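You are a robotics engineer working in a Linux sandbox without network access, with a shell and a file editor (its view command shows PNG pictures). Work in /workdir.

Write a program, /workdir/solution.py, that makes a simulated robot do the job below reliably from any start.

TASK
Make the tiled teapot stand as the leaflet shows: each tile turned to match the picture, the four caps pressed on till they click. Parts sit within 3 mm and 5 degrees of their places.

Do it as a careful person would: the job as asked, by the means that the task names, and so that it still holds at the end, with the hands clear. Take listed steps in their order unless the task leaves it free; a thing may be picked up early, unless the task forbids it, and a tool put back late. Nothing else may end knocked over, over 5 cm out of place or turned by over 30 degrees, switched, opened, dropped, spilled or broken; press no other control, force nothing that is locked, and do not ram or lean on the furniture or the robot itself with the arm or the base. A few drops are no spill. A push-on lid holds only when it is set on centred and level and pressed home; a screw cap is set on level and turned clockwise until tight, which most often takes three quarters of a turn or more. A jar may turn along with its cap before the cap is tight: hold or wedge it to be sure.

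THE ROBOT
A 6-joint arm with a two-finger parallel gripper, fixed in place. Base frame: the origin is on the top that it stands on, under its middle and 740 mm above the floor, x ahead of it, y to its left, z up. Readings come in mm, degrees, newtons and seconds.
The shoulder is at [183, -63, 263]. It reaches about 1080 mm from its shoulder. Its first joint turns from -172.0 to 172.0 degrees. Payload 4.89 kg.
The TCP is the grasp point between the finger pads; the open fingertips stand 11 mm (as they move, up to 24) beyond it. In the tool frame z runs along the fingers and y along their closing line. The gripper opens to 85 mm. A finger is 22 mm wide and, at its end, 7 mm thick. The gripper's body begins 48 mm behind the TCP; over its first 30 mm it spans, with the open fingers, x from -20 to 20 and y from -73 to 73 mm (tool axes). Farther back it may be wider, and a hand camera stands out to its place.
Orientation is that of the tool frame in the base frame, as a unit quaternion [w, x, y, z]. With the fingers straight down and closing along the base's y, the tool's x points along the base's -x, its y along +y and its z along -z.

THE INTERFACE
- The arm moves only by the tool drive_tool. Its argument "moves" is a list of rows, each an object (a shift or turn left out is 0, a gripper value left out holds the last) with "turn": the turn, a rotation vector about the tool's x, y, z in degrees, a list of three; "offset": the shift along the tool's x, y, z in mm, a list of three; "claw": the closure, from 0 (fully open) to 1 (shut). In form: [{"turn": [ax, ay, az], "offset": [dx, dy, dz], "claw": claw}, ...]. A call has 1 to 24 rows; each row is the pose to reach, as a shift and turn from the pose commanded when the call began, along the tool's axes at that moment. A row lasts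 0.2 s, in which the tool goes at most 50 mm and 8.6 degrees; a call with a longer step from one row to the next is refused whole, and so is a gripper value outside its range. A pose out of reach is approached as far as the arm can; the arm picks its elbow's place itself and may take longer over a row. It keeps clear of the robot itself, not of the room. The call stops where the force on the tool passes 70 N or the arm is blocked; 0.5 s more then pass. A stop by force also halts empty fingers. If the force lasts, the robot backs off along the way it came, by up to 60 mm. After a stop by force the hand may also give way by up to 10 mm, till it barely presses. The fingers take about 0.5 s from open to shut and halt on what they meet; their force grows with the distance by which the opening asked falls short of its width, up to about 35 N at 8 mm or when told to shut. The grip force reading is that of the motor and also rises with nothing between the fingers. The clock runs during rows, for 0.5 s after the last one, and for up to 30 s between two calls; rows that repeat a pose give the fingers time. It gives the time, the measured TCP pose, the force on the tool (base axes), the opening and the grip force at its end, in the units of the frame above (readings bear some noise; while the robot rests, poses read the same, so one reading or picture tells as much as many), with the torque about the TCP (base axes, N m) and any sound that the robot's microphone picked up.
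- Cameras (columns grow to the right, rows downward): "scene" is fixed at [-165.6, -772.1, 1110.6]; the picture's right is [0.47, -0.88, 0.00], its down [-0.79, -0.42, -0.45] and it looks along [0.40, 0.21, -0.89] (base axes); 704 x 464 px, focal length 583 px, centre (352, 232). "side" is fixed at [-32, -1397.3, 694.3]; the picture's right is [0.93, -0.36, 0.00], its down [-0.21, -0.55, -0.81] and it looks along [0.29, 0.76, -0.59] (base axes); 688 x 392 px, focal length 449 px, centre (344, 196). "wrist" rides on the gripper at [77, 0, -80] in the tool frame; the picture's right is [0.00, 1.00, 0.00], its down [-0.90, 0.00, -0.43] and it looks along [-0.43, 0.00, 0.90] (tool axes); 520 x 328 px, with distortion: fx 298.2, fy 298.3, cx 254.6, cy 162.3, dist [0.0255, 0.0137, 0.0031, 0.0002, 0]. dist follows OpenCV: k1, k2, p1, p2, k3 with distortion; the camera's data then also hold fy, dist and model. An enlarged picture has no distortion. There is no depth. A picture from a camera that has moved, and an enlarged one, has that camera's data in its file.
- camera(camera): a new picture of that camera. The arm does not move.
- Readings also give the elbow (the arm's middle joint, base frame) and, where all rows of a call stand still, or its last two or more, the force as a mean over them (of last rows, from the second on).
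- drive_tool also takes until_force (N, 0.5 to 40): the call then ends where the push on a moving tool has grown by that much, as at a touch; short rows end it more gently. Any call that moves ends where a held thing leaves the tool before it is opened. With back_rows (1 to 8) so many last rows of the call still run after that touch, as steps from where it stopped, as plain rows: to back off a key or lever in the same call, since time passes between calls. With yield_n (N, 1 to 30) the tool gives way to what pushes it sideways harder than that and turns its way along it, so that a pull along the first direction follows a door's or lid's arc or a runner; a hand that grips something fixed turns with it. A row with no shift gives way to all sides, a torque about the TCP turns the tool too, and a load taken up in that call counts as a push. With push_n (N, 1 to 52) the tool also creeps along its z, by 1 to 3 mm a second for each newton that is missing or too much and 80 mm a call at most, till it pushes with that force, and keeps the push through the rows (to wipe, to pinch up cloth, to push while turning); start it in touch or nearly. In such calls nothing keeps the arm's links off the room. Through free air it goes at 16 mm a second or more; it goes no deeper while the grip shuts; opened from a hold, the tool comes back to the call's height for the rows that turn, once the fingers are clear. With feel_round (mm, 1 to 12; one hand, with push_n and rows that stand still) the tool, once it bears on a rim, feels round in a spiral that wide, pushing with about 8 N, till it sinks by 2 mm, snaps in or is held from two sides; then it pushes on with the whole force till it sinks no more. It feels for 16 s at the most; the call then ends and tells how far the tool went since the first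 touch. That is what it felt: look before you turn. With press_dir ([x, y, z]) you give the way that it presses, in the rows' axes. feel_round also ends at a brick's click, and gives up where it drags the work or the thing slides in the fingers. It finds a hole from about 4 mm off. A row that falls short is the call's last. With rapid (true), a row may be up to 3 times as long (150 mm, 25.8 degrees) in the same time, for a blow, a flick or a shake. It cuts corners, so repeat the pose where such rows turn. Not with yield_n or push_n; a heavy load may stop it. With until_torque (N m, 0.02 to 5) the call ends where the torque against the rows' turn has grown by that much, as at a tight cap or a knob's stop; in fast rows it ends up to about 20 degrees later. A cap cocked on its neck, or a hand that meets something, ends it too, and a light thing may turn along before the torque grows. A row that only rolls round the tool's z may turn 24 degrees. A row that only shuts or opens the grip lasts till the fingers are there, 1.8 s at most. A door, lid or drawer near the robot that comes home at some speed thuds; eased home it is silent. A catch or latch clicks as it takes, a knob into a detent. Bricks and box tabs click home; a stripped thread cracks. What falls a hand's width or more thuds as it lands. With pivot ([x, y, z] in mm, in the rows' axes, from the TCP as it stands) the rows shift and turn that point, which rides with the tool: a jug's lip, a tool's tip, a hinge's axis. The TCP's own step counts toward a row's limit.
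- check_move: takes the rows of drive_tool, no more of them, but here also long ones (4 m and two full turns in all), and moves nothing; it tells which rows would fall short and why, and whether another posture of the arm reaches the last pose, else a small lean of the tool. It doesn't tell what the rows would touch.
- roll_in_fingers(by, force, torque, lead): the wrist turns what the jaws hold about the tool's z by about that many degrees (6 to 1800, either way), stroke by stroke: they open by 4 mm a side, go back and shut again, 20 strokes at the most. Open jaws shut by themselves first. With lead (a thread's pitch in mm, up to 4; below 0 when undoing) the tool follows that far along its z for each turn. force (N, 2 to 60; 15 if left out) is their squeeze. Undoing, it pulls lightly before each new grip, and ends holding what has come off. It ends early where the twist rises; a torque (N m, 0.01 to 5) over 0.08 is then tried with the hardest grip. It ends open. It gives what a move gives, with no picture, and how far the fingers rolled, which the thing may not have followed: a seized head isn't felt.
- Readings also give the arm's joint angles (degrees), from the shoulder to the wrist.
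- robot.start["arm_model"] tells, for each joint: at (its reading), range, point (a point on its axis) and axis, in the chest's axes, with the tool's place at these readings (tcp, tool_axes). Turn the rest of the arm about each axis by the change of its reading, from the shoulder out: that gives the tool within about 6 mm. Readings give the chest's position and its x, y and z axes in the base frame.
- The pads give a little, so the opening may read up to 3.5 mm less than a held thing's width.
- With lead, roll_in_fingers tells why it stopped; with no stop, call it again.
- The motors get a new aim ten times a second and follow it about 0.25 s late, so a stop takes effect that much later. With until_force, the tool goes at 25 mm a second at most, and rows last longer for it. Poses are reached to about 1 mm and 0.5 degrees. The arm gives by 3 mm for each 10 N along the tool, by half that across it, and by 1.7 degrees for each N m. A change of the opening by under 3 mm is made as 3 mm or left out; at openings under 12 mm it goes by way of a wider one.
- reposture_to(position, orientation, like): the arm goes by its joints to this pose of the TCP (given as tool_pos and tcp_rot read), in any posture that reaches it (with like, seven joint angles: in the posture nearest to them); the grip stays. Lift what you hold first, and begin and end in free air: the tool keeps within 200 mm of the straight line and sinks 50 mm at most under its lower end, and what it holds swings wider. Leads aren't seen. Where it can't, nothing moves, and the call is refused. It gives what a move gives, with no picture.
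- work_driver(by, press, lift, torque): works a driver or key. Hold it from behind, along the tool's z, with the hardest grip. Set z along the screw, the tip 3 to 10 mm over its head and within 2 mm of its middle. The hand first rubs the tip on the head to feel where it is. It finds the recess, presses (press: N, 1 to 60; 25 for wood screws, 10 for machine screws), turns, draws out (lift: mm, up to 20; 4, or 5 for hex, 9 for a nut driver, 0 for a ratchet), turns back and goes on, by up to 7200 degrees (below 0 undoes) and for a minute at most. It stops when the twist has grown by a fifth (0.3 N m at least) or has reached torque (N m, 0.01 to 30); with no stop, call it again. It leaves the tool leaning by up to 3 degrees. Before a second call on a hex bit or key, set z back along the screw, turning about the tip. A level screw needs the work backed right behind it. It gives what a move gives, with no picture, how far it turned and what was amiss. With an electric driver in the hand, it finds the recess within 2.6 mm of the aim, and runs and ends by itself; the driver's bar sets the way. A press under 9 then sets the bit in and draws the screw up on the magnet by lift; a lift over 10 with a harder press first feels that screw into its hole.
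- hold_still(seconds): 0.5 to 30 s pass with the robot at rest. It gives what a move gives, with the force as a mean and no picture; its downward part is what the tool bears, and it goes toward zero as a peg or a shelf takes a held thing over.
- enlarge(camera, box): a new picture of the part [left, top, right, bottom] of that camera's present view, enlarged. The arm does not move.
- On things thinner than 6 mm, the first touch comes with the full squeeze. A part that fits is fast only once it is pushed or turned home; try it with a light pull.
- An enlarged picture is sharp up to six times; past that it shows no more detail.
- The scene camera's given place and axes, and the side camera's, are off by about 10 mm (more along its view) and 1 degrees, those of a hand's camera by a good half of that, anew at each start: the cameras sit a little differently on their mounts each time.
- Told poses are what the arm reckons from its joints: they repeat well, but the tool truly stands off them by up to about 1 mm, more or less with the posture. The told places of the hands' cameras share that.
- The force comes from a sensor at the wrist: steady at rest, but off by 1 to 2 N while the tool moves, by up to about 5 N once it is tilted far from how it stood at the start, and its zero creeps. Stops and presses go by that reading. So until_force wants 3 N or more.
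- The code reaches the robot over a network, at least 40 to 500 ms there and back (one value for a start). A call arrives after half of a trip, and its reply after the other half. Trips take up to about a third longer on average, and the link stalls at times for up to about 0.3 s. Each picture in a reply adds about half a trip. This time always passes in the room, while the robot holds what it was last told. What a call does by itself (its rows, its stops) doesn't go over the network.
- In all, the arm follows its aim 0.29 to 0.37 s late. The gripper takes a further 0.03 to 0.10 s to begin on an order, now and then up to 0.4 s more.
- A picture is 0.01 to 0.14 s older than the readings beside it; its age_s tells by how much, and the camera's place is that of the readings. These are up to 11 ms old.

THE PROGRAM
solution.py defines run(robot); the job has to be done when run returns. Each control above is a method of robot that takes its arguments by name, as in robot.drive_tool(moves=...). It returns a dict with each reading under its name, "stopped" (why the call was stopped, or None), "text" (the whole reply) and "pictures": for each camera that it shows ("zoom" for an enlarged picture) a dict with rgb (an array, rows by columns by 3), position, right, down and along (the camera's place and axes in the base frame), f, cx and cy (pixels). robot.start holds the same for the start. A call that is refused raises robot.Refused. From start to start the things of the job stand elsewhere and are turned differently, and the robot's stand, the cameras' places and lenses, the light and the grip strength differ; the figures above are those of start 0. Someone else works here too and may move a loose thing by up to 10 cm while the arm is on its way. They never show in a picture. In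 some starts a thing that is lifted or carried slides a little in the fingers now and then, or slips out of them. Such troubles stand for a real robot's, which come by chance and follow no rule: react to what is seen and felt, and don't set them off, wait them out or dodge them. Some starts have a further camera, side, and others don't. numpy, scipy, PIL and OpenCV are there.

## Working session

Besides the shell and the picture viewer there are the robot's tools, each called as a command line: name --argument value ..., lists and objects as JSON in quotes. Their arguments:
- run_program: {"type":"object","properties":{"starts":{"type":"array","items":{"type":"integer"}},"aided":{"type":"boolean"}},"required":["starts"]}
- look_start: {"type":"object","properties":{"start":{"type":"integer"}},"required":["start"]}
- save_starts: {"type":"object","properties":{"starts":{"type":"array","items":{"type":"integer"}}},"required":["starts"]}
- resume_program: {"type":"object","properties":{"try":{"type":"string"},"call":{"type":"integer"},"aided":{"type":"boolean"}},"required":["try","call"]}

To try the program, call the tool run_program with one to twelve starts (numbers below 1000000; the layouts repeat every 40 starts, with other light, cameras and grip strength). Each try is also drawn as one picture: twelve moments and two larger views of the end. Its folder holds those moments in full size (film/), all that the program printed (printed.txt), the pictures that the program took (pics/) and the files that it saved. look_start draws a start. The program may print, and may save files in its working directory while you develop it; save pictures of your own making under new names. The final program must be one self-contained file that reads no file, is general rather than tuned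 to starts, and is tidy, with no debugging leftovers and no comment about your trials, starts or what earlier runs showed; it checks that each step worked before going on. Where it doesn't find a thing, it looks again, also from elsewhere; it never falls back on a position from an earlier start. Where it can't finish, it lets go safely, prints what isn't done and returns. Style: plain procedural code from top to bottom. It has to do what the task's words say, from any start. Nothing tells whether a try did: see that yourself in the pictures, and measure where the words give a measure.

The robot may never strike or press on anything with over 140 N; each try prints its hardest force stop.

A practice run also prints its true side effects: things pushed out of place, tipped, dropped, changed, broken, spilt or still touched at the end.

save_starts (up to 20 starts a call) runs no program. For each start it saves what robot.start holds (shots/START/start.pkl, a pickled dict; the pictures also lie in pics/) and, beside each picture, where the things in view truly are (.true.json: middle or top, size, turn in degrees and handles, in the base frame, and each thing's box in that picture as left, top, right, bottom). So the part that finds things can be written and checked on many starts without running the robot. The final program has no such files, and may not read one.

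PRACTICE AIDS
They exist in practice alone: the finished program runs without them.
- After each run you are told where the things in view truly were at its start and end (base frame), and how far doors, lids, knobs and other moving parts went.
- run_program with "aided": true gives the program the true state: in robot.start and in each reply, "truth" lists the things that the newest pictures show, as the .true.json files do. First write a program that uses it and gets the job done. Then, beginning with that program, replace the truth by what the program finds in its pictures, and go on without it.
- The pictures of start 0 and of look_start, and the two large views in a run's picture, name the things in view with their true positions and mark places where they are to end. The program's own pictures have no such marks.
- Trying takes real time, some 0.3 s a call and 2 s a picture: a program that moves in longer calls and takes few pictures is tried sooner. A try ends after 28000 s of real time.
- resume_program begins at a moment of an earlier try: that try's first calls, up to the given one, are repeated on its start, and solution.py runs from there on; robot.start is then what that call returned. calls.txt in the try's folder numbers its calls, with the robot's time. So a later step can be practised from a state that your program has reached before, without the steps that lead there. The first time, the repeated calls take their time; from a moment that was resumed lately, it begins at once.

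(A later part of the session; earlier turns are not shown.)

```bash
cd /workdir && cat src/2_shapes.py src/3_vision.py src/7_main.py src/dev.py
```

```text
# ---------------------------------------------------------------- what the things look like
# A part's frame has its origin in the part's middle and z up as it sits in the stand.
# A rail lies along x, its full-length half down. A tile's outer side is towards +x, +y.

GREEN, YELLOW, WHITE = (45, 115, 65), (215, 175, 40), (215, 215, 215)
RED, BLUE = (180, 70, 40), (35, 65, 150)
# Weights on log(red, green, blue) by which a material's edge makes a step of at least 1.
SLATE, BRASS, WOOD, PAPER, DARK = (5, -14, 5), (3.3, 2.2, -5.5), (15, -9, -6), (7, -19, 14), (-2, -2, -2)
TILE_HALF, TILE_THICK = 23.72, 13.0
CAP_HALF = 6.0
TILES = ("flower tile", "border tile", "corner tile")
PARTS = TILES + ("rail", "cap")


def disc(x, y, radius):
    angle = np.radians(np.arange(0, 360, 5))
    return np.c_[x + radius * np.cos(angle), y + radius * np.sin(angle)]


def petal(root, tip, half_width):
    t = np.linspace(0, 1, 25)
    way = np.subtract(tip, root)
    bulge = np.outer(half_width * np.abs(np.sin(np.pi * t ** 0.8)) ** 0.95, unit(way)[::-1] * (1, -1))
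    spine = root + np.outer(t, way)
    return np.r_[spine + bulge, (spine - bulge)[-2:0:-1]]


def lifted(outline, z):
    return np.c_[outline, np.full(len(outline), z)]


def tile_pattern(kind):
    """The painted shapes of a tile as (colour, outline), the undermost first."""
    square = TILE_HALF * np.array([(1, 1), (-1, 1), (-1, -1), (1, -1)])
    if kind == "flower tile":
        rays = disc(0, 0, 1)[::9]
        return ([(GREEN, square)] + [(YELLOW, petal(0.55 * ray, 21.67 * ray, 3.97)) for ray in rays[::2]]
                + [(WHITE, petal(0.2 * ray, 28.67 * ray, 4.11)) for ray in rays[1::2]]
                + [(RED, disc(0, 0, 5.32))])
    if kind == "border tile":
        return ([(BLUE, square), (WHITE, disc(-47.9, 0, 58.65)), (YELLOW, disc(-47.9, 0, 54.3)),
                 (RED, petal((-20.6, 0), (1.38, 0), 3.87))]
                + [(GREEN, petal((-22.5, 0), (-4.2, y), 4.07)) for y in (-15.44, 15.44)]
                + [(WHITE, disc(17.81, y, 2.2)) for y in (-14.47, 0, 14.47)])
    return ([(BLUE, square), (WHITE, disc(-48.3, -48.3, 59.2)), (YELLOW, disc(-48.3, -48.3, 54.84))]
            + [(WHITE, petal((-4.7, -4.7), tip, 3.64)) for tip in ((17.6, 17.6), (15.17, -2), (-2, 15.17))]
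            + [(RED, disc(-4.8, -4.8, 2.92))])


@lru_cache(None)
def tile_face(kind):
    """A tile's face in the middle of a white picture 64 mm wide, at 10 pixels to the mm."""
    face = np.full((640, 640, 3), WHITE, np.uint8)
    for colour, outline in tile_pattern(kind):
        cv2.fillPoly(face, [np.round(outline * 10 + 319.5).astype(np.int32)], colour)
    beside = np.abs(np.arange(640) - 319.5) > 10 * TILE_HALF
    face[beside] = face[:, beside] = WHITE
    return face.astype(np.float32)


def rounded_box(low, high, radius):
    ways = unit(np.array(list(product((-1, 0, 1), repeat=3)), float))
    return (box_corners(np.add(low, radius), np.subtract(high, radius))[:, None] + radius * ways).reshape(-1, 3)


@lru_cache(None)
def bodies(kind):
    """The convex pieces that a thing is made of, as (points, material)."""
    if kind == "leaflet":
        return [(apply(pose(ry=LEAFLET_LEAN), box_corners((0, -210, 0), (0, 210, 300))), PAPER)]
    if kind == "base":
        return [(rounded_box((-97, -97, 0), (97, 97, BASE_TOP), 0.8), SLATE)]
    if kind == "rail":
        return [(rounded_box((-91, -9, -7), (91, 9, 0), 0.6), WOOD),
                (rounded_box((-72.6, -9, -7), (72.6, 9, 7), 0.6), WOOD)]
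    if kind == "cap":
        profile = ((7.6, -CAP_HALF), (7.95, -5.6), (7.95, 4.5), (7.5, 4.9), (4, 5.6), (0, CAP_HALF))
        return [(np.vstack([lifted(disc(0, 0, radius), z) for radius, z in profile]), BRASS)]
    half = np.array([TILE_HALF, TILE_HALF, TILE_THICK / 2])
    return [(box_corners(-half, half), None)]


@lru_cache(None)
def half_size(kind):
    return np.abs(shell(kind, np.eye(4))).max(0)


def shell(kind, T):
    """Points that span a thing at T."""
    return apply(T, np.vstack([points for points, _ in bodies(kind)]))


def shifted(kind, A, B):
    """How far any point of a thing goes, at most, from one pose to another."""
    return length(shell(kind, A) - shell(kind, B)).max()


def walk_round(ring, spacing):
    """Evenly spaced points on a closed line, and the line's direction at each."""
    sides = np.roll(ring, -1, axis=0) - ring
    ends = np.cumsum(length(sides))
    walked = np.arange(spacing / 2, ends[-1], spacing)
    k = np.searchsorted(ends, walked)
    return ring[k] + sides[k] - unit(sides[k]) * (ends[k] - walked)[:, None], unit(sides[k])


@lru_cache(None)
def markings(kind):
    """Paint edges and hole rims on a part's flat faces: rows of point, direction, colour step."""
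    rows = [np.zeros((0, 9))]
    for x, z in product((-PIN_AT, PIN_AT), (0, -7)) if kind == "rail" else ():
        points, ways = walk_round(lifted(disc(x, 0, 3.6), z)[::1 if z == 0 else -1], 0.7)
        rows.append(np.c_[points, ways, np.tile(DARK, (len(points), 1))])
    for _, outline in tile_pattern(kind)[1:] if kind in TILES else ():
        points, ways = walk_round(lifted(outline, TILE_THICK / 2), 1.5)
        inward = ways[:, 1::-1] * (-1, 1)
        probes = np.array([points[:, :2] + inward * step for step in (0.9, 0.25, -0.25, -0.9)])
        column, row = np.clip(probes * 10 + 320, 0, 639).astype(int).transpose(2, 0, 1)
        deep, inside, outside, far = np.log(tile_face(kind)[row, column])
        plain = (length(deep - inside) + length(far - outside) == 0) & (length(inside - outside) > 0)
        rows.append(np.c_[points, ways, 14 * unit(inside - outside)][plain])
    return np.vstack(rows)


def finger_bodies(width):
    """Boxes round the fingers and their links, in the tool frame."""
    side, tip = width / 2, tip_reach(width)
    pad = np.r_[box_corners((-12, side - 0.5, tip - 40), (12, side + 9, tip + 0.7)),
                box_corners((-13, side, tip - 40), (13, side + 17, tip - 30))]
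    link = box_corners((-20, side - 3, -55), (20, side + 35, tip - 36))
    return [points * (1, sign, 1) for points in (pad, link) for sign in (-1, 1)]


# ---------------------------------------------------------------- pictures

def as_view(picture):
    """A picture of the hand camera with its lens, its told pose and the hand's state."""
    axes = np.transpose([picture["right"], picture["down"], picture["along"]])
    view = SimpleNamespace(rgb=np.asarray(picture["rgb"], np.float32), focal=picture["f"],
                           centre=np.array([picture["cx"], picture["cy"]]) - 0.5,
                           told=pose(*picture["position"], *Rotation.from_matrix(axes).as_rotvec(degrees=True)))
    view.size = np.array(view.rgb.shape[1::-1])
    view.light = (view.rgb + 6) ** 2.2
    view.clear = np.pad(np.ones(view.size[::-1] - 4, np.uint8), 2)
    for points in finger_bodies(arm.width):
        hide(view, apply(arm.tool, points))
    return view


def camera_of(view):
    return view.told @ arm.camera_fix


def project(view, points, camera=None):
    """The pixels at which points are seen, and the pixels to the mm there."""
    local = apply(inv(camera_of(view) if camera is None else camera), points)
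    scale = view.focal / np.maximum(local[..., 2], 5)
    return local[..., :2] * scale[..., None] + view.centre, scale


def hide(view, points):
    """Leaves what lies behind a convex body out of all that is measured in a view."""
    cv2.fillConvexPoly(view.clear, cv2.convexHull(project(view, points)[0].round().astype(np.int32)), 0)


def sample(image, pixels):
    return cv2.remap(image, pixels.astype(np.float32), None, cv2.INTER_LINEAR, borderMode=cv2.BORDER_REPLICATE)


def take_view(points=None, margin=6.0, of_held=False):
    """A new picture from the hand camera, enlarged round the points if any are given."""
    lens = SimpleNamespace(**{**vars(arm.lens), "told": arm.tool @ arm.camera_mount})
    low, size = np.zeros(2), lens.size
    if points is not None:
        pixels, scale = project(lens, points)
        low = np.clip(pixels.min(0) - margin * scale.max(), 0, lens.size)
        high = np.clip(pixels.max(0) + margin * scale.max(), 0, lens.size)
        size = lens.size * max(1 / 6, *((high - low) / lens.size))
        low = np.clip((low + high - size) / 2, 0, lens.size - size)
    reply = arm.robot.enlarge(camera="wrist", box=[int(round(edge)) for edge in (*low, *(low + size))])
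    dev_shot(reply)  # DEV
    view = as_view(reply["pictures"]["zoom"])
    arm.pictures += 1       # the camera's told place on the hand is averaged over all pictures
    arm.camera_mount = arm.camera_mount @ pose(*numbers(inv(lens.told) @ view.told) / arm.pictures)
    arm.tool = view.told @ inv(arm.camera_mount)
    if arm.held and not of_held:
        half = half_size(arm.held.kind) + 2
        hide(view, apply(arm.tool @ arm.held.grip, box_corners(-half, half)))
    return view


# ---------------------------------------------------------------- measuring a pose by edges

def visible_edges(kind, T, view):
    """The edges that a view should show of a thing at T, in rows like those of markings."""
    eye = apply(inv(T), camera_of(view)[:3, 3])
    marks = markings(kind)
    rows = [marks[unit(eye - marks[:, :3])[:, 2] * np.where(marks[:, 2] < 0, -1, 1) > 0.3]]
    pieces = [(points[cv2.convexHull(project(view, apply(T, points))[0].astype(np.float32),
                                     clockwise=True, returnPoints=False).ravel()], material)
              for points, material in bodies(kind) if material is not None]
    for ring, material in pieces:
        points, ways = walk_round(ring, max(np.sqrt(length(np.ptp(ring, axis=0))) / 5, 2.5 * length(eye) / view.focal))
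        outer = np.ones(len(points), bool)
        for other, other_material in pieces:
            if other_material is material and other is not ring:
                border = project(view, apply(T, other))[0].astype(np.float32)
                outer &= [cv2.pointPolygonTest(border, pixel, True) < 0.5
                          for pixel in project(view, apply(T, points))[0]]
        rows.append(np.c_[points, ways, np.tile(material, (len(points), 1))][outer])
    return np.vstack(rows)


def find_edges(edges, T, view, reach):
    """Seeks these edges of a thing at T in a view, up to reach mm to either side."""
    points, ways, colours = np.split(edges, 3, axis=1)
    pixels, scale = project(view, apply(T, points))
    along = unit(project(view, apply(T, points + 0.1 * ways))[0] - pixels)
    outward = along[:, ::-1] * (-1, 1)
    step = max(0.5, reach * np.median(scale) / 14)
    offsets = step * np.arange(-20, 21)
    track = pixels[:, None] + offsets[:, None] * outward[:, None]
    soft = cv2.GaussianBlur(view.light, (0, 0), min(step + 0.3, 6))
    light = sum(sample(soft, track + 2 * k * step * along[:, None]) for k in range(-2, 3))

    shade = (np.log(light) * colours[:, None]).sum(2) / 2.2
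    drop = -gaussian_filter1d(shade, 1.5, axis=1, order=1)
    clear = cv2.erode(sample(view.clear, track), np.ones((1, 9), np.uint8)) > 0
    peak = clear & (drop >= np.roll(drop, 1, axis=1)) & (drop >= np.roll(drop, -1, axis=1))
    nearness = np.exp(-(offsets / max(1.5, reach * np.median(scale))) ** 2)
    best = (np.sqrt(np.maximum(drop, 0)) * peak * nearness)[:, 6:-6].argmax(1) + 6
    around = np.arange(len(best))[:, None], best[:, None] + np.arange(-6, 7)

    window = light[around]
    slope = np.maximum((np.diff(window, axis=1) * (window[:, -1:] - window[:, :1])).sum(2), 0).astype(float) ** 2
    shift = offsets[best] + step * slope @ np.arange(-5.5, 6) / (slope.sum(1) + 1e-9)
    seen = clear[:, 20]
    found = seen & peak[around][:, 6] & (shade[around][:, 0] - shade[around][:, -1] > 1)
    return SimpleNamespace(view=view, points=points[found], outward=outward[found], scale=scale[found],
                           pixels=(pixels + shift[:, None] * outward)[found], seen=seen.sum(), total=len(seen))


def edge_misses(edge_sets, T, change):
    """How far (mm) found edges lie off a thing at T, with T and the camera changed a little."""
    return np.concatenate([
        ((project(e.view, apply(T @ pose(*change[:6]), e.points), camera_of(e.view) @ pose(*change[6:]))[0]
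          - e.pixels) * e.outward).sum(1) / e.scale for e in edge_sets])


def without_glare(view):
    """The view with white patches, where a cap mirrors a lamp, painted like brass."""
    white = np.uint8(cv2.GaussianBlur(view.rgb.min(2), (0, 0), 1) > 232)
    glare = cv2.connectedComponents(np.pad(white, 1, constant_values=1))[1][1:-1, 1:-1, None] > 1
    return SimpleNamespace(**{**vars(view), "light": view.light * np.where(glare, np.float32((1, 1, 0.2)), 1)})


def measure(kind, T, views, reach, slack, camera_slack=(0,) * 6, fine=0.6):
    """Fits a thing, guessed to be within reach mm of T, to its edges in the views.

    slack is how far each shift and turn of T may be off. Returns the pose and the
    share of the thing's edges that are seen where they should be. With camera_slack
    it also corrects the camera's place on the hand.
    """
    if kind == "cap":
        views = [without_glare(view) for view in views]
    change = np.zeros(12)
    slack = np.r_[slack, camera_slack]
    free = np.flatnonzero(slack)
    for stage in np.geomspace(reach, fine, 3 + int(1.5 * np.log2(reach / fine))):
        guess = T @ pose(*change[:6])
        edge_sets = [find_edges(edges, guess, view, stage) for view in views
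                     if len(edges := visible_edges(kind, guess, view))]
        scale = np.concatenate([[]] + [e.scale for e in edge_sets])
        if len(scale) < 15:
            return T, 0.0
        blur = np.hypot(stage / 4, 0.3 / scale)
        misses = edge_misses(edge_sets, T, change)
        J = np.transpose([(edge_misses(edge_sets, T, change + 0.01 * nudge) - misses) / 0.01
                          for nudge in np.eye(12)[free]])
        for _ in range(6):
            weighted = J.T * 40 * len(views) / len(misses) / (blur ** 2 + misses ** 2)
            change[free] -= np.linalg.solve(weighted @ J + np.diag(slack[free] ** -2.0),
                                            weighted @ misses + change[free] / slack[free] ** 2)
            misses = edge_misses(edge_sets, T, change)
        arm.camera_fix = arm.camera_fix @ pose(*change[6:])
        change[6:] = 0
    expected = sum(max(e.seen, 0.25 * e.total) for e in edge_sets)
    DEV.last = edge_sets, misses  # DEV
    return T @ pose(*change[:6]), np.sum(np.abs(misses) < np.hypot(fine / 2, 0.7 / scale)) / expected


# ---------------------------------------------------------------- the job

def leaflet_places():
    """The parts' places in the base's frame, in the leaflet's order.

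    A part is let go of at its place plus entry, after coming straight down by lift.
    closing is the axis along which there is room for the fingers.
    """
    def place(kind, T, symmetry, lift, closing=None, entry=(0, 0, 0)):
        return SimpleNamespace(kind=kind, pose=T, symmetry=symmetry, lift=lift, closing=closing,
                               entry=np.array(entry, float), seen=None)

    rail_z, tile_z, cap_z = BASE_TOP + 7, BASE_TOP + TILE_THICK / 2, BASE_TOP + 14 + CAP_HALF
    places = [place("rail", pose(0, y, rail_z), 180, 27) for y in (-PIN_AT, PIN_AT)]
    places.append(place("flower tile", pose(z=tile_z), 90, 18))
    for turn, out in ((90, 0), (270, 0), (0, 1), (180, -1)):
        places.append(place("border tile", pose(rz=turn) @ pose(TILE_PITCH, 0, tile_z), 360, 18,
                            abs(out), (3 * out, 0, 0)))
    for turn, out in ((0, 1), (90, -1), (180, -1), (270, 1)):
        places.append(place("corner tile", pose(rz=turn) @ pose(TILE_PITCH, TILE_PITCH, tile_z), 360, 18,
                            0, (18 * out, 0, 0)))
    places += [place("rail", pose(x, 0, rail_z, rz=90) @ pose(rx=180), 180, 14, entry=(0, 0, 6.5))
               for x in (-PIN_AT, PIN_AT)]
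    return places + [place("cap", pose(rz=turn) @ pose(PIN_AT, PIN_AT, cap_z), 15, 15.5) for turn in range(0, 360, 90)]


def begin(robot):
    """Takes in the first readings. The scene camera is aimed at the middle of the work area."""
    start = robot.start
    arm.robot, arm.chest, arm.held = robot, start["chest position"], None
    arm.model = {name: np.array(value, float) for name, value in start["arm_model"].items()}
    arm.hub, arm.side, arm.clicks, arm.adrift = arm.model["point"][0][:2], 1, 0, False
    note(start)
    arm.aim, arm.camera_fix = arm.tool, np.eye(4)
    arm.lens = as_view(start["pictures"]["wrist"])
    arm.camera_mount, arm.pictures = inv(arm.tool) @ arm.lens.told, 1
    eye, along = (np.array(start["pictures"]["scene"][key]) for key in ("position", "along"))
    room.middle = eye - along * eye[2] / along[2]
    room.leaflet, room.base, room.known, room.surveys = None, None, False, 0
    room.hints, room.bad_grips, room.used_spots = [], [], []
    room.places = leaflet_places()


def let_go():
    """Ends a step that went wrong with an empty hand."""
    if arm.held:
        note(arm.robot.hold_still(seconds=1))
        if arm.width > arm.held.width - 5:
            set_down()
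        else:
            add_hint(arm.held.kind, at_height(arm.tool @ arm.held.grip, 10), 3)
            arm.held = None


def next_place():
    return next((place for place in room.places if place.seen is None), None)


def next_step(failures):
    """Does the next thing that the leaflet asks for. Returns False when nothing is left."""
    let_go()
    if not room.known:
        views = survey()
        find_base_and_leaflet(views)
        calibrate()
        room.leaflet = measure("leaflet", room.leaflet, views, 16, LEVEL, fine=8)[0]
        gather_hints(views)
        room.known = True
    place = next_place()
    log("=====", place and place.kind, place and place.pose[:2, 3], dev_state())  # DEV
    if failures > 1 or place is None or place.entry[2]:     # the tiles have to be right before an upper rail goes on
        review(littered=failures > 0 and place is not None)
        place = next_place()
    if place is not None:
        take_side(place)
        if fetch(place):
            put_in(place)
        settle(place)
        arm.clicks, room.bad_grips, room.used_spots = 0, [], []
    return place is not None


def withdraw(start):
    """Takes the empty hand well clear of the stand."""
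    try:
        let_go()
        if not travel(start, OPEN):
            look_at(room.middle, 430, yaws_near(present_yaw()))
    except (Trouble, arm.robot.Refused) as trouble:
        print(f"Not done: taking the hand away, as {trouble}.")


def run(robot):
    robot = DevRobot(robot)  # DEV
    begin(robot)
    start, failures, busy = arm.tool, 0, True
    dev_begin(robot)  # DEV
    while busy and failures < 14 and room.surveys < 12:
        try:
            busy, failures = next_step(failures), 0
        except (Trouble, robot.Refused) as trouble:
            failures += 1
            print(f"A step failed: {trouble}.")
            log("TROUBLE", trouble)  # DEV
        finally:  # DEV
            dev_save()  # DEV
    withdraw(start)
    missing = [place.kind for place in room.places if place.seen is None]
    print("Not done: " + ", ".join(missing or ["the last check"]) if busy else "The stand is finished.")
import pickle, time, os
DEV = SimpleNamespace(shots=[], t0=time.time(), tag="", truth=None, file=None if os.environ.get("OFFLINE") else open("log.txt", "w"))
def log(*a):
    np.set_printoptions(precision=2, suppress=True, linewidth=200)
    print("[%4.0f|%3d]" % (getattr(arm, "reply", {}).get("time_s", 0), len(DEV.shots)), *[round(float(x), 2) if isinstance(x, (float, np.floating)) else x for x in a], file=DEV.file, flush=True)
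def dev_note(reply):
    known = ("time_s", "tool_pos", "tcp_rot", "ft_force", "wrist_torque", "grip_width", "grasp_force", "joint angles", "elbow", "joints allow", "chest ", "stops so far")
    extra = [l for l in reply["text"].split("\n") if not l.startswith(known) and "as much as was asked" not in l and "mean" not in l]
    if extra: log("   !!", " | ".join(extra)[:300])
def dev_shot(reply):
    p = dict(reply["pictures"]["zoom"]); p.pop("rgb"); p["jpg"] = cv2.imencode(".jpg", reply["pictures"]["zoom"]["rgb"][:, :, ::-1], [cv2.IMWRITE_JPEG_QUALITY, 95, cv2.IMWRITE_JPEG_SAMPLING_FACTOR, cv2.IMWRITE_JPEG_SAMPLING_FACTOR_444])[1]
    p.update(T=arm.tool, aim=arm.aim, width=arm.width, tag=DEV.tag, truth=reply.get("truth"), fix=getattr(arm, "camera_fix", None), gains=getattr(room, "gains", None)); DEV.shots.append(p)
def dev_save():
    pickle.dump(DEV.shots, open("shots.pkl", "wb"))
def dev_truth(kind, T):
    tr = [t for t in (DEV.shots[-1].get("truth") or []) if kind in t["name"]] if DEV.shots else []
    if not tr: return ""
    t = min(tr, key=lambda t: length(t["centre"] - T[:3, 3]))
    return "| truth off %s yaw %s tilt %s" % (np.round(T[:3, 3] - t["centre"], 1), t.get("yaw"), t.get("tilt"))
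def dev_mark(kind, T):
    if DEV.shots: DEV.shots[-1]["extra"] = (kind, T)
class DevRobot:
    def __init__(self, robot): self.robot, self.calls = robot, 0
    def __getattr__(self, name):
        thing = getattr(self.robot, name)
        if name in ("start", "Refused"): return thing
        def call(**kw):
            self.calls += 1
            return thing(**kw)
        return call
def dev_state():
    a = {k: v for k, v in vars(arm).items() if k not in ("robot", "reply", "lens")}
    a["lens"] = SimpleNamespace(**{k: v for k, v in vars(arm.lens).items() if k not in ("rgb", "light", "clear")})
    r = {k: v for k, v in vars(room).items() if k != "plan"}
    if not os.path.exists("plan.pkl"): pickle.dump(room.plan, open("plan.pkl", "wb"))
    DEV.states[arm.robot.calls] = pickle.dumps((a, r)); pickle.dump(DEV.states, open("states.pkl", "wb"))
    return "call %d" % arm.robot.calls
DEV.states = {}
def dev_resume(robot, run, call):
    a, r = pickle.loads(pickle.load(open(f"/workdir/runs/{run}/states.pkl", "rb"))[call])
    vars(arm).update(a); vars(room).update(r); room.bad_grips = []; room.used_spots = []; room.plan = pickle.load(open(f"/workdir/runs/{run}/plan.pkl", "rb"))
    arm.robot = DevRobot(robot); arm.robot.calls = call; note(arm.robot.hold_still(seconds=0.5))
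def tip_height(): return arm.tool[2, 3] - tip_reach(0)
DEV.resume = None
def dev_begin(robot):
    if DEV.resume: dev_resume(robot.robot, *DEV.resume)
_begin = begin
def begin(robot):
    if DEV.resume:
        robot = SimpleNamespace(start=pickle.load(open("/workdir/shots/%d/start.pkl" % (int(DEV.resume[0].split("start")[1]) % 40), "rb")))
    _begin(robot)
```

```bash
cd /workdir && sed -n 1,300p src/6_handle.py
```

```text
# ---------------------------------------------------------------- picking up and setting down

def lying_frame(kind, T):
    """The frame of a loose part that has the most upright of its axes for z."""
    if kind == "cap":
        T = pose(*T[:3, 3], rz=bearing(T[:2, 2])) @ pose(ry=tilt(T))
        turns = [pose(ry=angle) for angle in (0, -90, 180)]
    else:
        turns = [pose(rx=angle) for angle in (0, 90, 180, 270)]
    frame = min((T @ turn for turn in turns), key=tilt)
    return pose(*T[:3, 3], rz=heading(frame)) if tilt(frame) < (8 if kind == "cap" else 2) else frame


def grasp_pose(place, T, frame, pitch):
    """The tool pose that grips a part at T across the y axis of a frame on it, and the width."""
    kind = place.kind
    half = np.abs((inv(frame) @ T)[:3, :3]).round() @ half_size(kind)
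    if kind == "cap":
        half = np.where(np.abs((inv(frame) @ T)[:3, 2]) > 0.7, CAP_HALF, half_size(kind)[0])
    # A rail is held by its top alone, unless it can go straight in as a lower one.
    below = 6 - half[2] if kind == "rail" and tilt(T) + tilt(place.pose) > 45 else half[2] - 2
    slope = np.radians(abs(pitch))
    aside = 11 * np.cos(slope)
    if kind == "cap" and pitch:
        aside = min(aside, (below * np.cos(slope) - 1) / np.sin(slope))
    low_corner = np.array([-11 * np.sign(pitch), 0, tip_reach(2 * half[1])])
    # A rail is held so far off its middle that the camera sees one of its ends.
    along = 93 - (arm.camera_mount @ arm.camera_fix)[0, 3] if kind == "rail" else 0
    grasp = frame @ pose(along - aside * np.sign(pitch), 0, -below, rx=180) @ pose(ry=pitch) @ pose(*-low_corner)
    too_low = max(0, 1.5 - fingertips(grasp, 2 * half[1])[:, 2].min())
    return pose(*frame[:3, 2] * too_low / frame[2, 2]) @ grasp, 2 * half[1]


def fingertips(T, width):
    """The outer corners of the fingertips, opened a little from this width."""
    return apply(T, box_corners((-11, -width / 2 - 10, tip_reach(width)), (11, width / 2 + 10, tip_reach(width))))


def clutter_map(kind, T, view):
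    """Where a view shows edges of things other than the part at T.

    Round a part on the bare table, all that is not table stands higher, and counts much more.
    """
    scale = project(view, T[:3, 3])[1]
    shades = cv2.GaussianBlur(np.log(view.rgb + 15), (0, 0), 0.6 * scale)
    steepness = length(np.dstack(np.gradient(shades, axis=(0, 1)))) * scale
    higher = (shades[..., 1] - shades[..., 0] < table_greenness() - 0.15) & (T[2, 3] < 11)
    bare = SimpleNamespace(**{**vars(view), "clear": view.clear.copy()})
    for corner in box_corners((-1.5, -1.5, 0), (1.5, 1.5, 0)):
        hide(bare, shell(kind, T) + corner)
    return np.float32((steepness > 0.13) + 7 * higher) * bare.clear


def under_fingers(frame, width):
    """Points in the plane of a frame on which the fingers come down to grip something this wide."""
    across = width / 2 + np.arange(1, 14)
    return apply(frame, np.dstack(np.meshgrid(np.arange(-13, 14), np.r_[across, -across], 0)))


def clutter(frame, width, views, maps):
    """How cluttered the ground under the open fingers is."""
    ground = under_fingers(frame, width)
    return np.mean([sample(one, project(view, ground)[0]) for view, one in zip(views, maps)])


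def seats(place, grip, width):
    """The poses in the base's frame in which a part that is held like this can be put in."""
    # With the camera over the stand, a cap is seen against the table, not against the wood.
    yaw = bearing((room.base - room.base @ place.pose)[:2, 3]) if place.kind == "cap" else present_yaw()
    found = []
    for turn in range(0, 360, place.symmetry):
        seat = place.pose @ pose(rz=turn)
        T = pose(*place.entry) @ seat @ inv(grip)
        if tilt(T) > 155 and (place.closing is None or abs(T[place.closing, 1]) > 0.9):
            found.append((abs(wrap(yaw_and_lean(room.base @ T)[0] - yaw)), turn, seat, room.base @ T))
    for _, _, seat, T in sorted(found):
        if all(can_be_at(T @ pose(rz=turn), width + 10) for turn in (-3, 3)):
            yield seat


def on_the_stand(points):
    """Whether any of the points lies in a pin or in a part that is fitted."""
    points = apply(inv(room.base), points)
    return bool(((length(np.abs(points[..., :2]) - PIN_AT) < 5) & (points[..., 2] < 37)).any()) or any(
        box_distance(apply(inv(place.seen), points), -half_size(place.kind), half_size(place.kind)).min() < 0.5
        for place in room.places if place.seen is not None)


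def likeness(kind, A, B):
    """From 0 to 1, how nearly the fingers come down on the same ground at two poses of their tips."""
    between = inv(A) @ B
    return np.exp(-length(between[:2, 3] / (8 if kind == "cap" else 20, 3.5))) * (abs(between[1, 1]) > 0.9)


def grasp_plans(place, T, views):
    """Ways to grip a part, the best first: the tool pose, the width, how the tool has to stand
    to set the part down, and whether the grip lets it go straight to its place."""
    kind, frame = place.kind, lying_frame(place.kind, T)
    maps = [clutter_map(kind, T, view) for view in views]
    turn_over = upset(T, place) > 50
    on_side = abs(tilt(T) - 90) < 45
    # Close to the robot's shoulder, a part can be put in only with the tool leaning away from it.
    lean = 10 * np.ceil(max(0, 197 - reach_of(apply(room.base, place.pose[:3, 3] + place.entry))) / 38)
    turns = range(0, 360, (90 if on_side else 15) if kind == "cap" else 180 if kind == "rail" or on_side else 90)
    shifts = {"rail": (0, 25, -25, 50), "cap": (0, 6, -6, 12, -12)}.get(kind, (0, 12, -12, 24, -24))
    plans = []
    for turn, shift, aside in product(turns, shifts, (0, 3.2, -3.2)):
        turned = frame @ pose(rz=turn) @ pose(shift, aside)
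        grasp, width = grasp_pose(place, T, turned, 0)
        cost = 200 * clutter(turned, width, views, maps) + 10 * (inv(turned) @ grasp)[2, 3]
        tips = grasp @ pose(z=tip_reach(width))
        cost += 300 * on_the_stand(under_fingers(tips, width))
        cost += 200 * sum(likeness(kind, tips, bad) for bad in room.bad_grips)
        cost += abs(wrap(heading(turned) - present_yaw())) / 40 + 8 * abs(aside) + (30 + abs(shift) if shift else 0)
        for pitch in (0,) if shift else (0, 10, -10, 20, -20, 30, -30, 40, 50):
            grasp, width = grasp_pose(place, T, turned, pitch)
            tight = max(0, 15 - hand_room(grasp, width + 9))
            plans.append((cost + tight + abs(pitch) + 100, grasp, width, pose(ry=pitch), False))
            if not turn_over and abs(pitch) == lean and not shift:
                plans.append((cost + tight, grasp, width, pose(ry=pitch), True))
            elif turn_over and pitch == (50 if kind == "cap" else 0):
                for stance in [pose(ry=-33)] if kind == "cap" else [pose(rx=50), pose(rx=-50)]:
                    if upset(pose(rx=180) @ stance @ inv(grasp) @ T, place) < upset(T, place) - 30:
                        plans.append((cost + tight, grasp, width, stance, False))
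    for cost, grasp, width, stance, direct in sorted(plans, key=lambda plan: plan[0]):
        if hand_height(grasp) > 2 and can_be_at(grasp, width + 9):
            seat = next(seats(place, inv(grasp) @ T, width), None)
            if not direct or (seat is not None and best_posture(grasp)[1] == arm.side):
                log("plan cost", cost, "yaw", yaw_and_lean(grasp)[0], "lean", 180 - tilt(grasp), "stance", numbers(stance)[3:], direct, "room", hand_room(grasp, width + 9))  # DEV
                yield grasp, width, stance, direct


def hold(width):
    """Drives the fingers to this opening and waits for them."""
    move(arm.aim, width=width)


def sits_in_fingers():
    """Measures how the part sits in the fingers. False if it is gone, or has slid beyond telling.

    One picture gives a tile's whole pose, but that of a plain part only while it stays as it was gripped.
    """
    DEV.tag = "held"  # DEV
    held = arm.held
    slack = {"rail": (4, 0.1, 0.1, 0.1, 0.6, 0.1), "cap": (2, 2, 0.1, 0.5, 0.5, 0)}.get(held.kind, (6, 6, 6, 9, 9, 9))
    view = take_view(shell(held.kind, arm.tool @ held.grip), 10, of_held=True)
    expected = arm.tool @ held.grip
    for reach in (2.5, 6, 12) if held.kind in TILES else (2.5,):
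        T, quality = measure(held.kind, expected, [view], reach, slack)
        log("held", numbers(inv(arm.tool) @ T @ inv(expected) @ arm.tool)[3:], (inv(arm.tool) @ T)[:3, 3] - held.grip[:3, 3], "at", (inv(arm.tool) @ T)[:3, 3], "q", quality, "w", arm.width, dev_truth(held.kind, T)); dev_mark(held.kind, T)  # DEV
        stayed = shifted(held.kind, T, expected) < (4 if not held.direct else 1.6 if held.kind == "cap" else 2.6)
        if (stayed and quality > 0.5) or (held.kind in TILES and quality > 0.7):
            held.grip = inv(arm.tool) @ T
            return True
    return False


def check_grip():
    """Makes sure how the part sits in the fingers. A tile may mirror a lamp, so the hand is then turned for it."""
    if sits_in_fingers():
        return
    here, turns = arm.aim, (60, -60) if arm.held.kind in TILES else ()
    if not (any(travel(here @ pose(rz=turn)) and sits_in_fingers() for turn in turns) and travel(here)):
        raise Trouble(f"the {arm.held.kind} has slid in the fingers")


def pick_up(place, T, views):
    """Picks up the part at T; if possible so that it can go straight to its place."""
    kind, up = place.kind, lying_frame(place.kind, T)[:3, 2]
    for grasp, width, stance, direct in grasp_plans(place, T, views):
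        if abs(arm.width - width - 9) > 1:
            hold(width + 9)
        if travel(above(grasp, 45, up), None, [grasp]):
            break
    else:
        raise Trouble(f"the {kind} is out of the hand's reach")
    room.bad_grips.append(grasp @ pose(z=tip_reach(width)))     # till it has proved good

    DEV.tag = "pregrasp"  # DEV
    now, quality = measure(kind, T, [take_view(shell(kind, T), 10)], 3, (2, 2, 0.5, 0.3, 0.3, 1))
    log("pregrasp", numbers(inv(T) @ now), quality); dev_mark(kind, now)  # DEV
    if quality < (0.35 if kind in TILES else 0.5) or apart(now, T) > 2.5:
        raise Trouble(f"the {kind} is no longer where it was seen")
    grasp = pose(*(now - T)[:2, 3]) @ grasp
    move(above(grasp, 18, up), step=15)
    if feel_towards(grasp, step=3) > 1:
        move(above(grasp, 30, up), step=15)
        raise Trouble(f"the fingers met something on their way round the {kind}")

    hold(max(0, width - 14))
    log("gripped", arm.width, "of", width, "force", arm.force, numbers(inv(grasp) @ arm.tool))  # DEV
    if not -4.5 < arm.width - width < 2:
        hold(width + 9)
        raise Trouble(f"the fingers missed the {kind}")
    grip = inv(arm.tool) @ now
    arm.held = SimpleNamespace(kind=kind, width=width, grasp=grasp, stance=stance, grip=pose(y=-grip[1, 3]) @ grip,
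                               direct=direct and wrist_side() == arm.side)
    if feel_towards(above(grasp, 40), 10, 4) or not (kind in TILES or sits_in_fingers()):
        feel_towards(grasp, 4, 4)
        release()
        raise Trouble(f"the {kind} did not come up cleanly")
    room.bad_grips.pop()
    room.hints = [hint for hint in room.hints if not covers(kind, T, hint.pose[:3, 3], 8)]


def release():
    """Opens the fingers just enough and draws them away."""
    held, arm.held = arm.held, None
    hold(held.width + 6)
    move(arm.aim @ pose(z=-30), step=10)


def tipping_stroke(held, T):
    """The stroke from T on in which a rail is let go of that has to tip up onto its narrow side; else nothing.

    The hand cannot lean far enough for that, so it draws the rail's lower edge from under it.
    """
    if held.kind != "rail" or tilt(T) > 140 or abs(held.grip[2, 2]) < 0.9:
        return []
    return line(T, pose(*2 * UP - 90 * unit(T[:3, 2] * (1, 1, 0))) @ T, 31)


def resting_pose(held, middle, yaw):
    """The tool pose with this yaw that sets a held part down at a spot."""
    T = downward(middle, yaw) @ held.stance
    T = pose(*middle - (T @ held.grip)[:3, 3]) @ T
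    return pose(z=-np.r_[shell(held.kind, T @ held.grip), fingertips(T, held.width)][:, 2].min()) @ T


def has_room(held, T, taken):
    """Whether the hand at T and the part that it holds keep clear of what lies at these places."""
    for P in (T, *tipping_stroke(held, T)):
        middles, radii = hand_balls(P, held.width)
        if (hand_height(P) < -20 or hand_room(P, held.width) < 20
                or (length(taken[:, None] + 12 * UP - middles) < radii + 20).any()):
            return False
    return not covers(held.kind, lying_frame(held.kind, T @ held.grip), taken, 36).any()


def resting_poses(held):
    """Tool poses that set a held part down on the bare table; the last one puts it back where it lay."""
    for middle, taken in free_spots():
        poses = [resting_pose(held, middle, yaw) for yaw in yaws_near(present_yaw(), 15)]
        poses = [T for T in poses if has_room(held, T, taken)]
        if poses:
            taken = taken_now(middle, 125 if held.kind == "rail" else 60)
            yield from (T for T in poses if has_room(held, T, taken))
    yield held.grasp


def set_down():
    """Sets the held part down, to be picked up anew."""
    held = arm.held
    T = next((T for T in resting_poses(held) if travel(pose(z=30) @ T, None, [T, *tipping_stroke(held, T)])), None)
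    if T is None:
        raise Trouble(f"there is nowhere to set the {held.kind} down")
    feel_towards(pose(z=-6) @ T, 5, 3)
    log("set down", arm.tool[2, 3] - T[2, 3], numbers(arm.tool @ held.grip)[:3], tilt(arm.tool @ held.grip))  # DEV
    add_hint(held.kind, at_height(arm.tool @ held.grip, 8), 1.5)
    room.used_spots.append((T @ held.grip)[:3, 3])
    stroke = tipping_stroke(held, arm.aim)
    if stroke:
        arm.held = None
        drive(stroke, held.width + 6, from_row=1)
    else:
        release()


def has_dropped_in(place, T):
    """Whether a rail or cap at T is down in this place, where it cannot be gripped anew."""
    return place.kind not in TILES and any(shifted(place.kind, T @ pose(rz=turn), room.base @ place.pose) < 3
                                           for turn in range(0, 360, place.symmetry))


def fetch(place):
    """Gets a part for a place into the hand, by way of the bare table if it lies badly.

    Returns False if the place turns out to have its part already.
    """
    for _ in range(6):
        T, views = find_part(place)
        if has_dropped_in(place, T):
            return False
        pick_up(place, T, views)
        if arm.held.direct:
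            return True
        set_down()
    raise Trouble(f"no {place.kind} could be turned the right way up")


# ---------------------------------------------------------------- putting parts in

def check_base():
    """Looks whether the base still stands where it did, and measures it anew if not."""
    T, quality = measure("base", room.base, corner_views(square_yaw()), 3, (2, 2, 0, 0, 0, 1))
    log("base check", numbers(inv(room.base) @ T)[[0, 1, 5]], quality); dev_mark("base", T)  # DEV
    if quality < 0.5 or shifted("base", T, room.base) > 1.2:
        measure_base(12 if quality < 0.5 else 4)
```

```bash
cd /workdir && sed -n 301,600p src/6_handle.py
```

```text
def take_side(place):
    """Puts the wrist beyond the tool for a place too near the robot for the elbow to fold up for it.

    The arm's small errors change with the side, so the base is then measured anew.
    """
    side = 1 if reach_of(apply(room.base, place.pose[:3, 3])) - half_size(place.kind)[0] > 295 else -1
    if side != arm.side:
        arm.side = side
        measure_base(4)


def line_up(goal, lift):
    """Holds the part this high over its goal, approaching anew if the arm lands badly."""
    grip = arm.held.grip
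    T = pose(z=lift) @ goal @ inv(grip)
    ends = np.outer((-1, 1), half_size(arm.held.kind) * (1, 1, 0))
    for attempt in range(3):
        move(pose(2, 2, 3) @ T @ pose(rz=1.2 + 0.1 * attempt), T, T)
        off = (apply(arm.tool @ grip, ends) - apply(goal, ends))[:, :2]
        if length(off).max() < 0.65:
            break
    log("lined up", attempt, off.ravel())  # DEV


def lower(place, goal):
    """Lowers the held part towards its goal, feeling round for the pins if it bears on them.

    Returns whether it has gone in. One that has slid onto a pin is not pulled off again.
    """
    def height():
        return (arm.tool @ arm.held.grip - goal)[2, 3]

    line_up(goal, place.lift)
    feel_towards(pose(z=-place.lift - (0 if place.entry[2] else 2.5)) @ arm.aim)
    log("lowered", numbers(inv(goal) @ arm.tool @ arm.held.grip), "F", arm.force, arm.reply["wrist_torque"])  # DEV
    gone_in = place.lift - 8.5 if place.kind == "rail" else 4.5
    for width in () if place.kind in TILES else (1.5, 3):
        if height() > gone_in:
            push_down(8, feel_round=width)
            log("felt round", numbers(inv(goal) @ arm.tool @ arm.held.grip), "F", arm.force, arm.reply["wrist_torque"])  # DEV
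    if height() < -1:
        move(pose(z=-height()) @ arm.aim)
    return height() < gone_in and apart(arm.tool @ arm.held.grip, goal) < 6


def slot_middle(place):
    """How far the middle of the gap that a tile goes into lies off its place, along y."""
    sides = [other.seen[1, 3] + np.sign(place.pose[1, 3] - other.pose[1, 3]) * half_size(other.kind)[1]
             for other in room.places if other.seen is not None
             and 1 < abs(other.pose[1, 3] - place.pose[1, 3]) < 50
             and abs(other.pose[0, 3] - place.pose[0, 3]) < half_size(other.kind)[0]]
    return np.mean(sides) - place.pose[1, 3] if place.kind in TILES and len(sides) == 2 else 0.0


def put_in(place):
    """Lowers the held part into its place and lets go of it there."""
    check_base()
    for attempt, dy in enumerate((0, 0.6, -0.6, 0, 1.1, -1.1) if place.kind in TILES else (0, 0, 0, 0)):
        if attempt == 3:
            measure_base(3)
        for seat in seats(place, arm.held.grip, arm.held.width):
            home = room.base @ pose(y=dy + slot_middle(place)) @ seat
            goal = pose(*room.base[:3, :3] @ place.entry) @ home
            T = goal @ inv(arm.held.grip)
            if travel(pose(z=40) @ T, None, [T]):
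                break
        else:
            raise Trouble(f"the arm cannot bring the {place.kind} to its place like this")
        check_grip()
        if lower(place, goal):
            if place.kind == "border tile" and place.entry[0]:
                move(pose(z=1) @ arm.aim)
                feel_towards(pose(*(home - goal)[:2, 3]) @ arm.aim)
            release()
            return
        move(pose(z=12) @ arm.aim, step=6)
    raise Trouble(f"the {place.kind} does not go into its place")


def fingertips_to(point, yaws):
    """Brings the shut fingertips to a point in the base's frame, as upright as the arm can."""
    point = apply(room.base, point)
    axes = np.cross(UP, [unit(to_easy_reach(point)), -room.leaflet[:3, 0]])
    yaws = sorted(heading(room.base) + np.array(yaws), key=lambda yaw: abs(wrap(yaw - present_yaw())))
    for lean, axis, skew, yaw in product((0, 4, 8, 13, 19), axes, (0, 10, -10), yaws):
        T = downward(point + 0.14 * lean * UP, yaw + skew, lean * axis) @ pose(z=-tip_reach(0))
        if travel(T, 0, [pose(z=-20) @ T]):
            return
    raise Trouble("the fingertips cannot get to the stand")


def measure_placed(place, views):
    """The pose in the base's frame at which the views show the part in a place, or None."""
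    slack = (5, 5, 0.2, 1, 1, 4) if place.kind in TILES else (0.3, 0.1, 0.1, 0, 0, 0.05)
    guesses = [room.base @ pose(x) @ place.pose for x in np.unique(np.linspace(0, place.entry[0], 3))]
    T, quality = max((measure(place.kind, T, views, 4, slack) for T in guesses), key=lambda fit: fit[1])
    log("placed", place.kind, (inv(room.base) @ T - place.pose)[:3, 3], numbers(inv(room.base @ place.pose) @ T)[3:], "q", quality); dev_mark(place.kind, T)  # DEV
    return inv(room.base) @ T if quality > (0.6 if place.kind in TILES else 0.45) else None


def look_at_placed(place):
    """Looks closely at the tile or rail in a place. Returns its pose in the base's frame, or None."""
    DEV.tag = "placed"  # DEV
    home = room.base @ place.pose
    yaw = present_yaw() if place.kind in TILES else bearing((home - room.base)[:2, 3])
    for turn in (0, 50, -50):
        if look_at(home[:3, 3], 190, yaws_near(yaw + turn)):
            view = take_view(shell(place.kind, home), 18)
            seen = measure_placed(place, [view if place.kind in TILES else without_fitted(view)])
            if seen is not None:
                return seen
    return None


def sticks_out(place, seen):
    """The directions in which a tile is in the way of an upper rail or a tile that is still to come."""
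    ways = []
    for other in room.places if place.kind in TILES else ():
        x, y = (other.pose - place.pose)[:2, 3].round()
        rail, tile = other.kind == "rail" and 0 < abs(x) < 50, x == 0 and abs(y) == TILE_PITCH
        if other.seen is None and (rail or tile):
            way = np.sign((x, 0, 0) if rail else (0, y, 0))
            if ((shell(place.kind, seen) - place.pose[:3, 3]) @ way).max() > (24.7 if rail else 25):
                ways.append(way)
    return ways


def sits_well(place, seen):
    if seen is None or sticks_out(place, seen):
        return False
    off = numbers(inv(place.pose) @ seen)
    return length(off[:3]) < 2.4 and length(off[3:]) < 4


def nudge(start, way, distance, force):
    """Lowers the shut fingertips to a point in the base's frame, and pushes sideways from there."""
    fingertips_to(start + 19 * UP, bearing(way) + np.array([0, 180]))
    if feel_towards(pose(z=-19) @ arm.aim, step=4) > 2:
        raise Trouble("the fingertips met something on the stand")
    way = room.base[:3, :3] @ way
    feel_towards(pose(*distance * way) @ arm.aim, force, force / 3)
    log("pushed", distance, arm.force, (inv(room.base) @ arm.tool)[:3, 3])  # DEV
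    move(pose(*-4 * way) @ arm.aim, pose(*25 * UP - 4 * way) @ arm.aim)


def push_tile_in(place, seen, extra):
    """Pushes a tile, from the side on which it sticks out, up to its place."""
    out = sticks_out(place, seen)[0]
    start = seen[:3, 3] * (1, 1, 0) + (TILE_HALF + FINGER_HALF + 3) * out + (BASE_TOP + 5) * UP
    nudge(start, -out, (seen - place.pose)[:3, 3] @ out + 2.8 + extra, 8)


def press_rail(place):
    """Presses a rail down, end by end, till both ends are felt to be at their height.

    An end that bears on a shoulder of its joint is pushed outward and rubbed lengthwise, by turns.
    """
    heights, out = [np.inf], unit(place.pose[:3, 3] * (1, 1, 0))
    for vigour, end in product((0, 1.3, 0, 2.2, 0, 2.2, 0), (-1, 1)):
        point = apply(place.pose, (55 * end, 0, 0))
        fingertips_to(point + 36 * UP, heading(place.pose) + np.array([0, 180]))
        heights.append(feel_towards(pose(z=-36) @ arm.aim, 10, 3) - half_size("rail")[2])
        log("rail top", tip_height(), heights[-1], arm.force)  # DEV
        if heights[-1] > 3 and vigour:
            way = -2.75 * end * (room.base @ place.pose)[:3, 0] - 4 * UP
            move(pose(z=-3 * vigour) @ arm.aim, pose(*vigour * way) @ arm.aim, step=1)
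            log("rubbed", tip_height(), arm.force)  # DEV
        move(pose(z=25) @ arm.aim)
        if heights[-1] > 3 and not vigour:
            nudge(point - (FINGER_HALF + 13) * out + 8 * UP, out, 7, 3)
        if np.abs(heights[-2:]).max() < 1.6:
            return
    raise Trouble("the rail does not lie flat in its place")


def press_cap(place):
    """Presses a cap down on its pin, harder and harder, till it clicks."""
    for _ in range(2):
        if arm.clicks:
            return
        fingertips_to(place.pose[:3, 3] + 22 * UP, range(0, 360, 45))
        if not 5 < feel_towards(pose(z=-22) @ arm.aim, 4) < 12:
            raise Trouble("the cap is not felt on its pin")
        log("cap top", tip_height(), arm.force)  # DEV
        for force in (30, 42, 52):
            push_down(force)
            log("pressed", force, tip_height(), arm.force)  # DEV
            if arm.clicks:
                break
        move(pose(z=45) @ arm.aim, step=10)
    if not arm.clicks:
        raise Trouble("the cap does not click")


def settle(place):
    """Brings the part that is in a place fully home, and makes sure that it is."""
    place.seen = None
    add_hint(place.kind, room.base @ place.pose, 3)
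    if place.kind == "cap":
        press_cap(place)
    if place.kind == "rail":
        press_rail(place)
        check_base()
    for attempt in range(5):
        seen = place.pose if place.kind == "cap" else look_at_placed(place)
        if sits_well(place, seen):
            place.seen = seen
            room.hints = [hint for hint in room.hints if apart(hint.pose, room.base @ seen) > 10]
            return
        if seen is None or not sticks_out(place, seen):
            break
        push_tile_in(place, seen, 0.3 * attempt)
    raise Trouble(f"the {place.kind} does not sit in its place")


def review(littered):
    """Looks over the tiles, and settles any that has shifted. On a littered stand one may be hidden."""
    DEV.tag = "review"  # DEV
    check_base()
    views = [take_view(shell("base", room.base)) for yaw in square_yaw() + np.array([0, 180])
             if look_at(apply(room.base, 27 * UP), 250, yaws_near(yaw))]
    for place in (place for place in room.places if place.kind in TILES):
        seen = measure_placed(place, views)
        if sits_well(place, seen):
            place.seen = seen
        elif place.seen is not None and (seen is not None or not littered):
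            settle(place)
```

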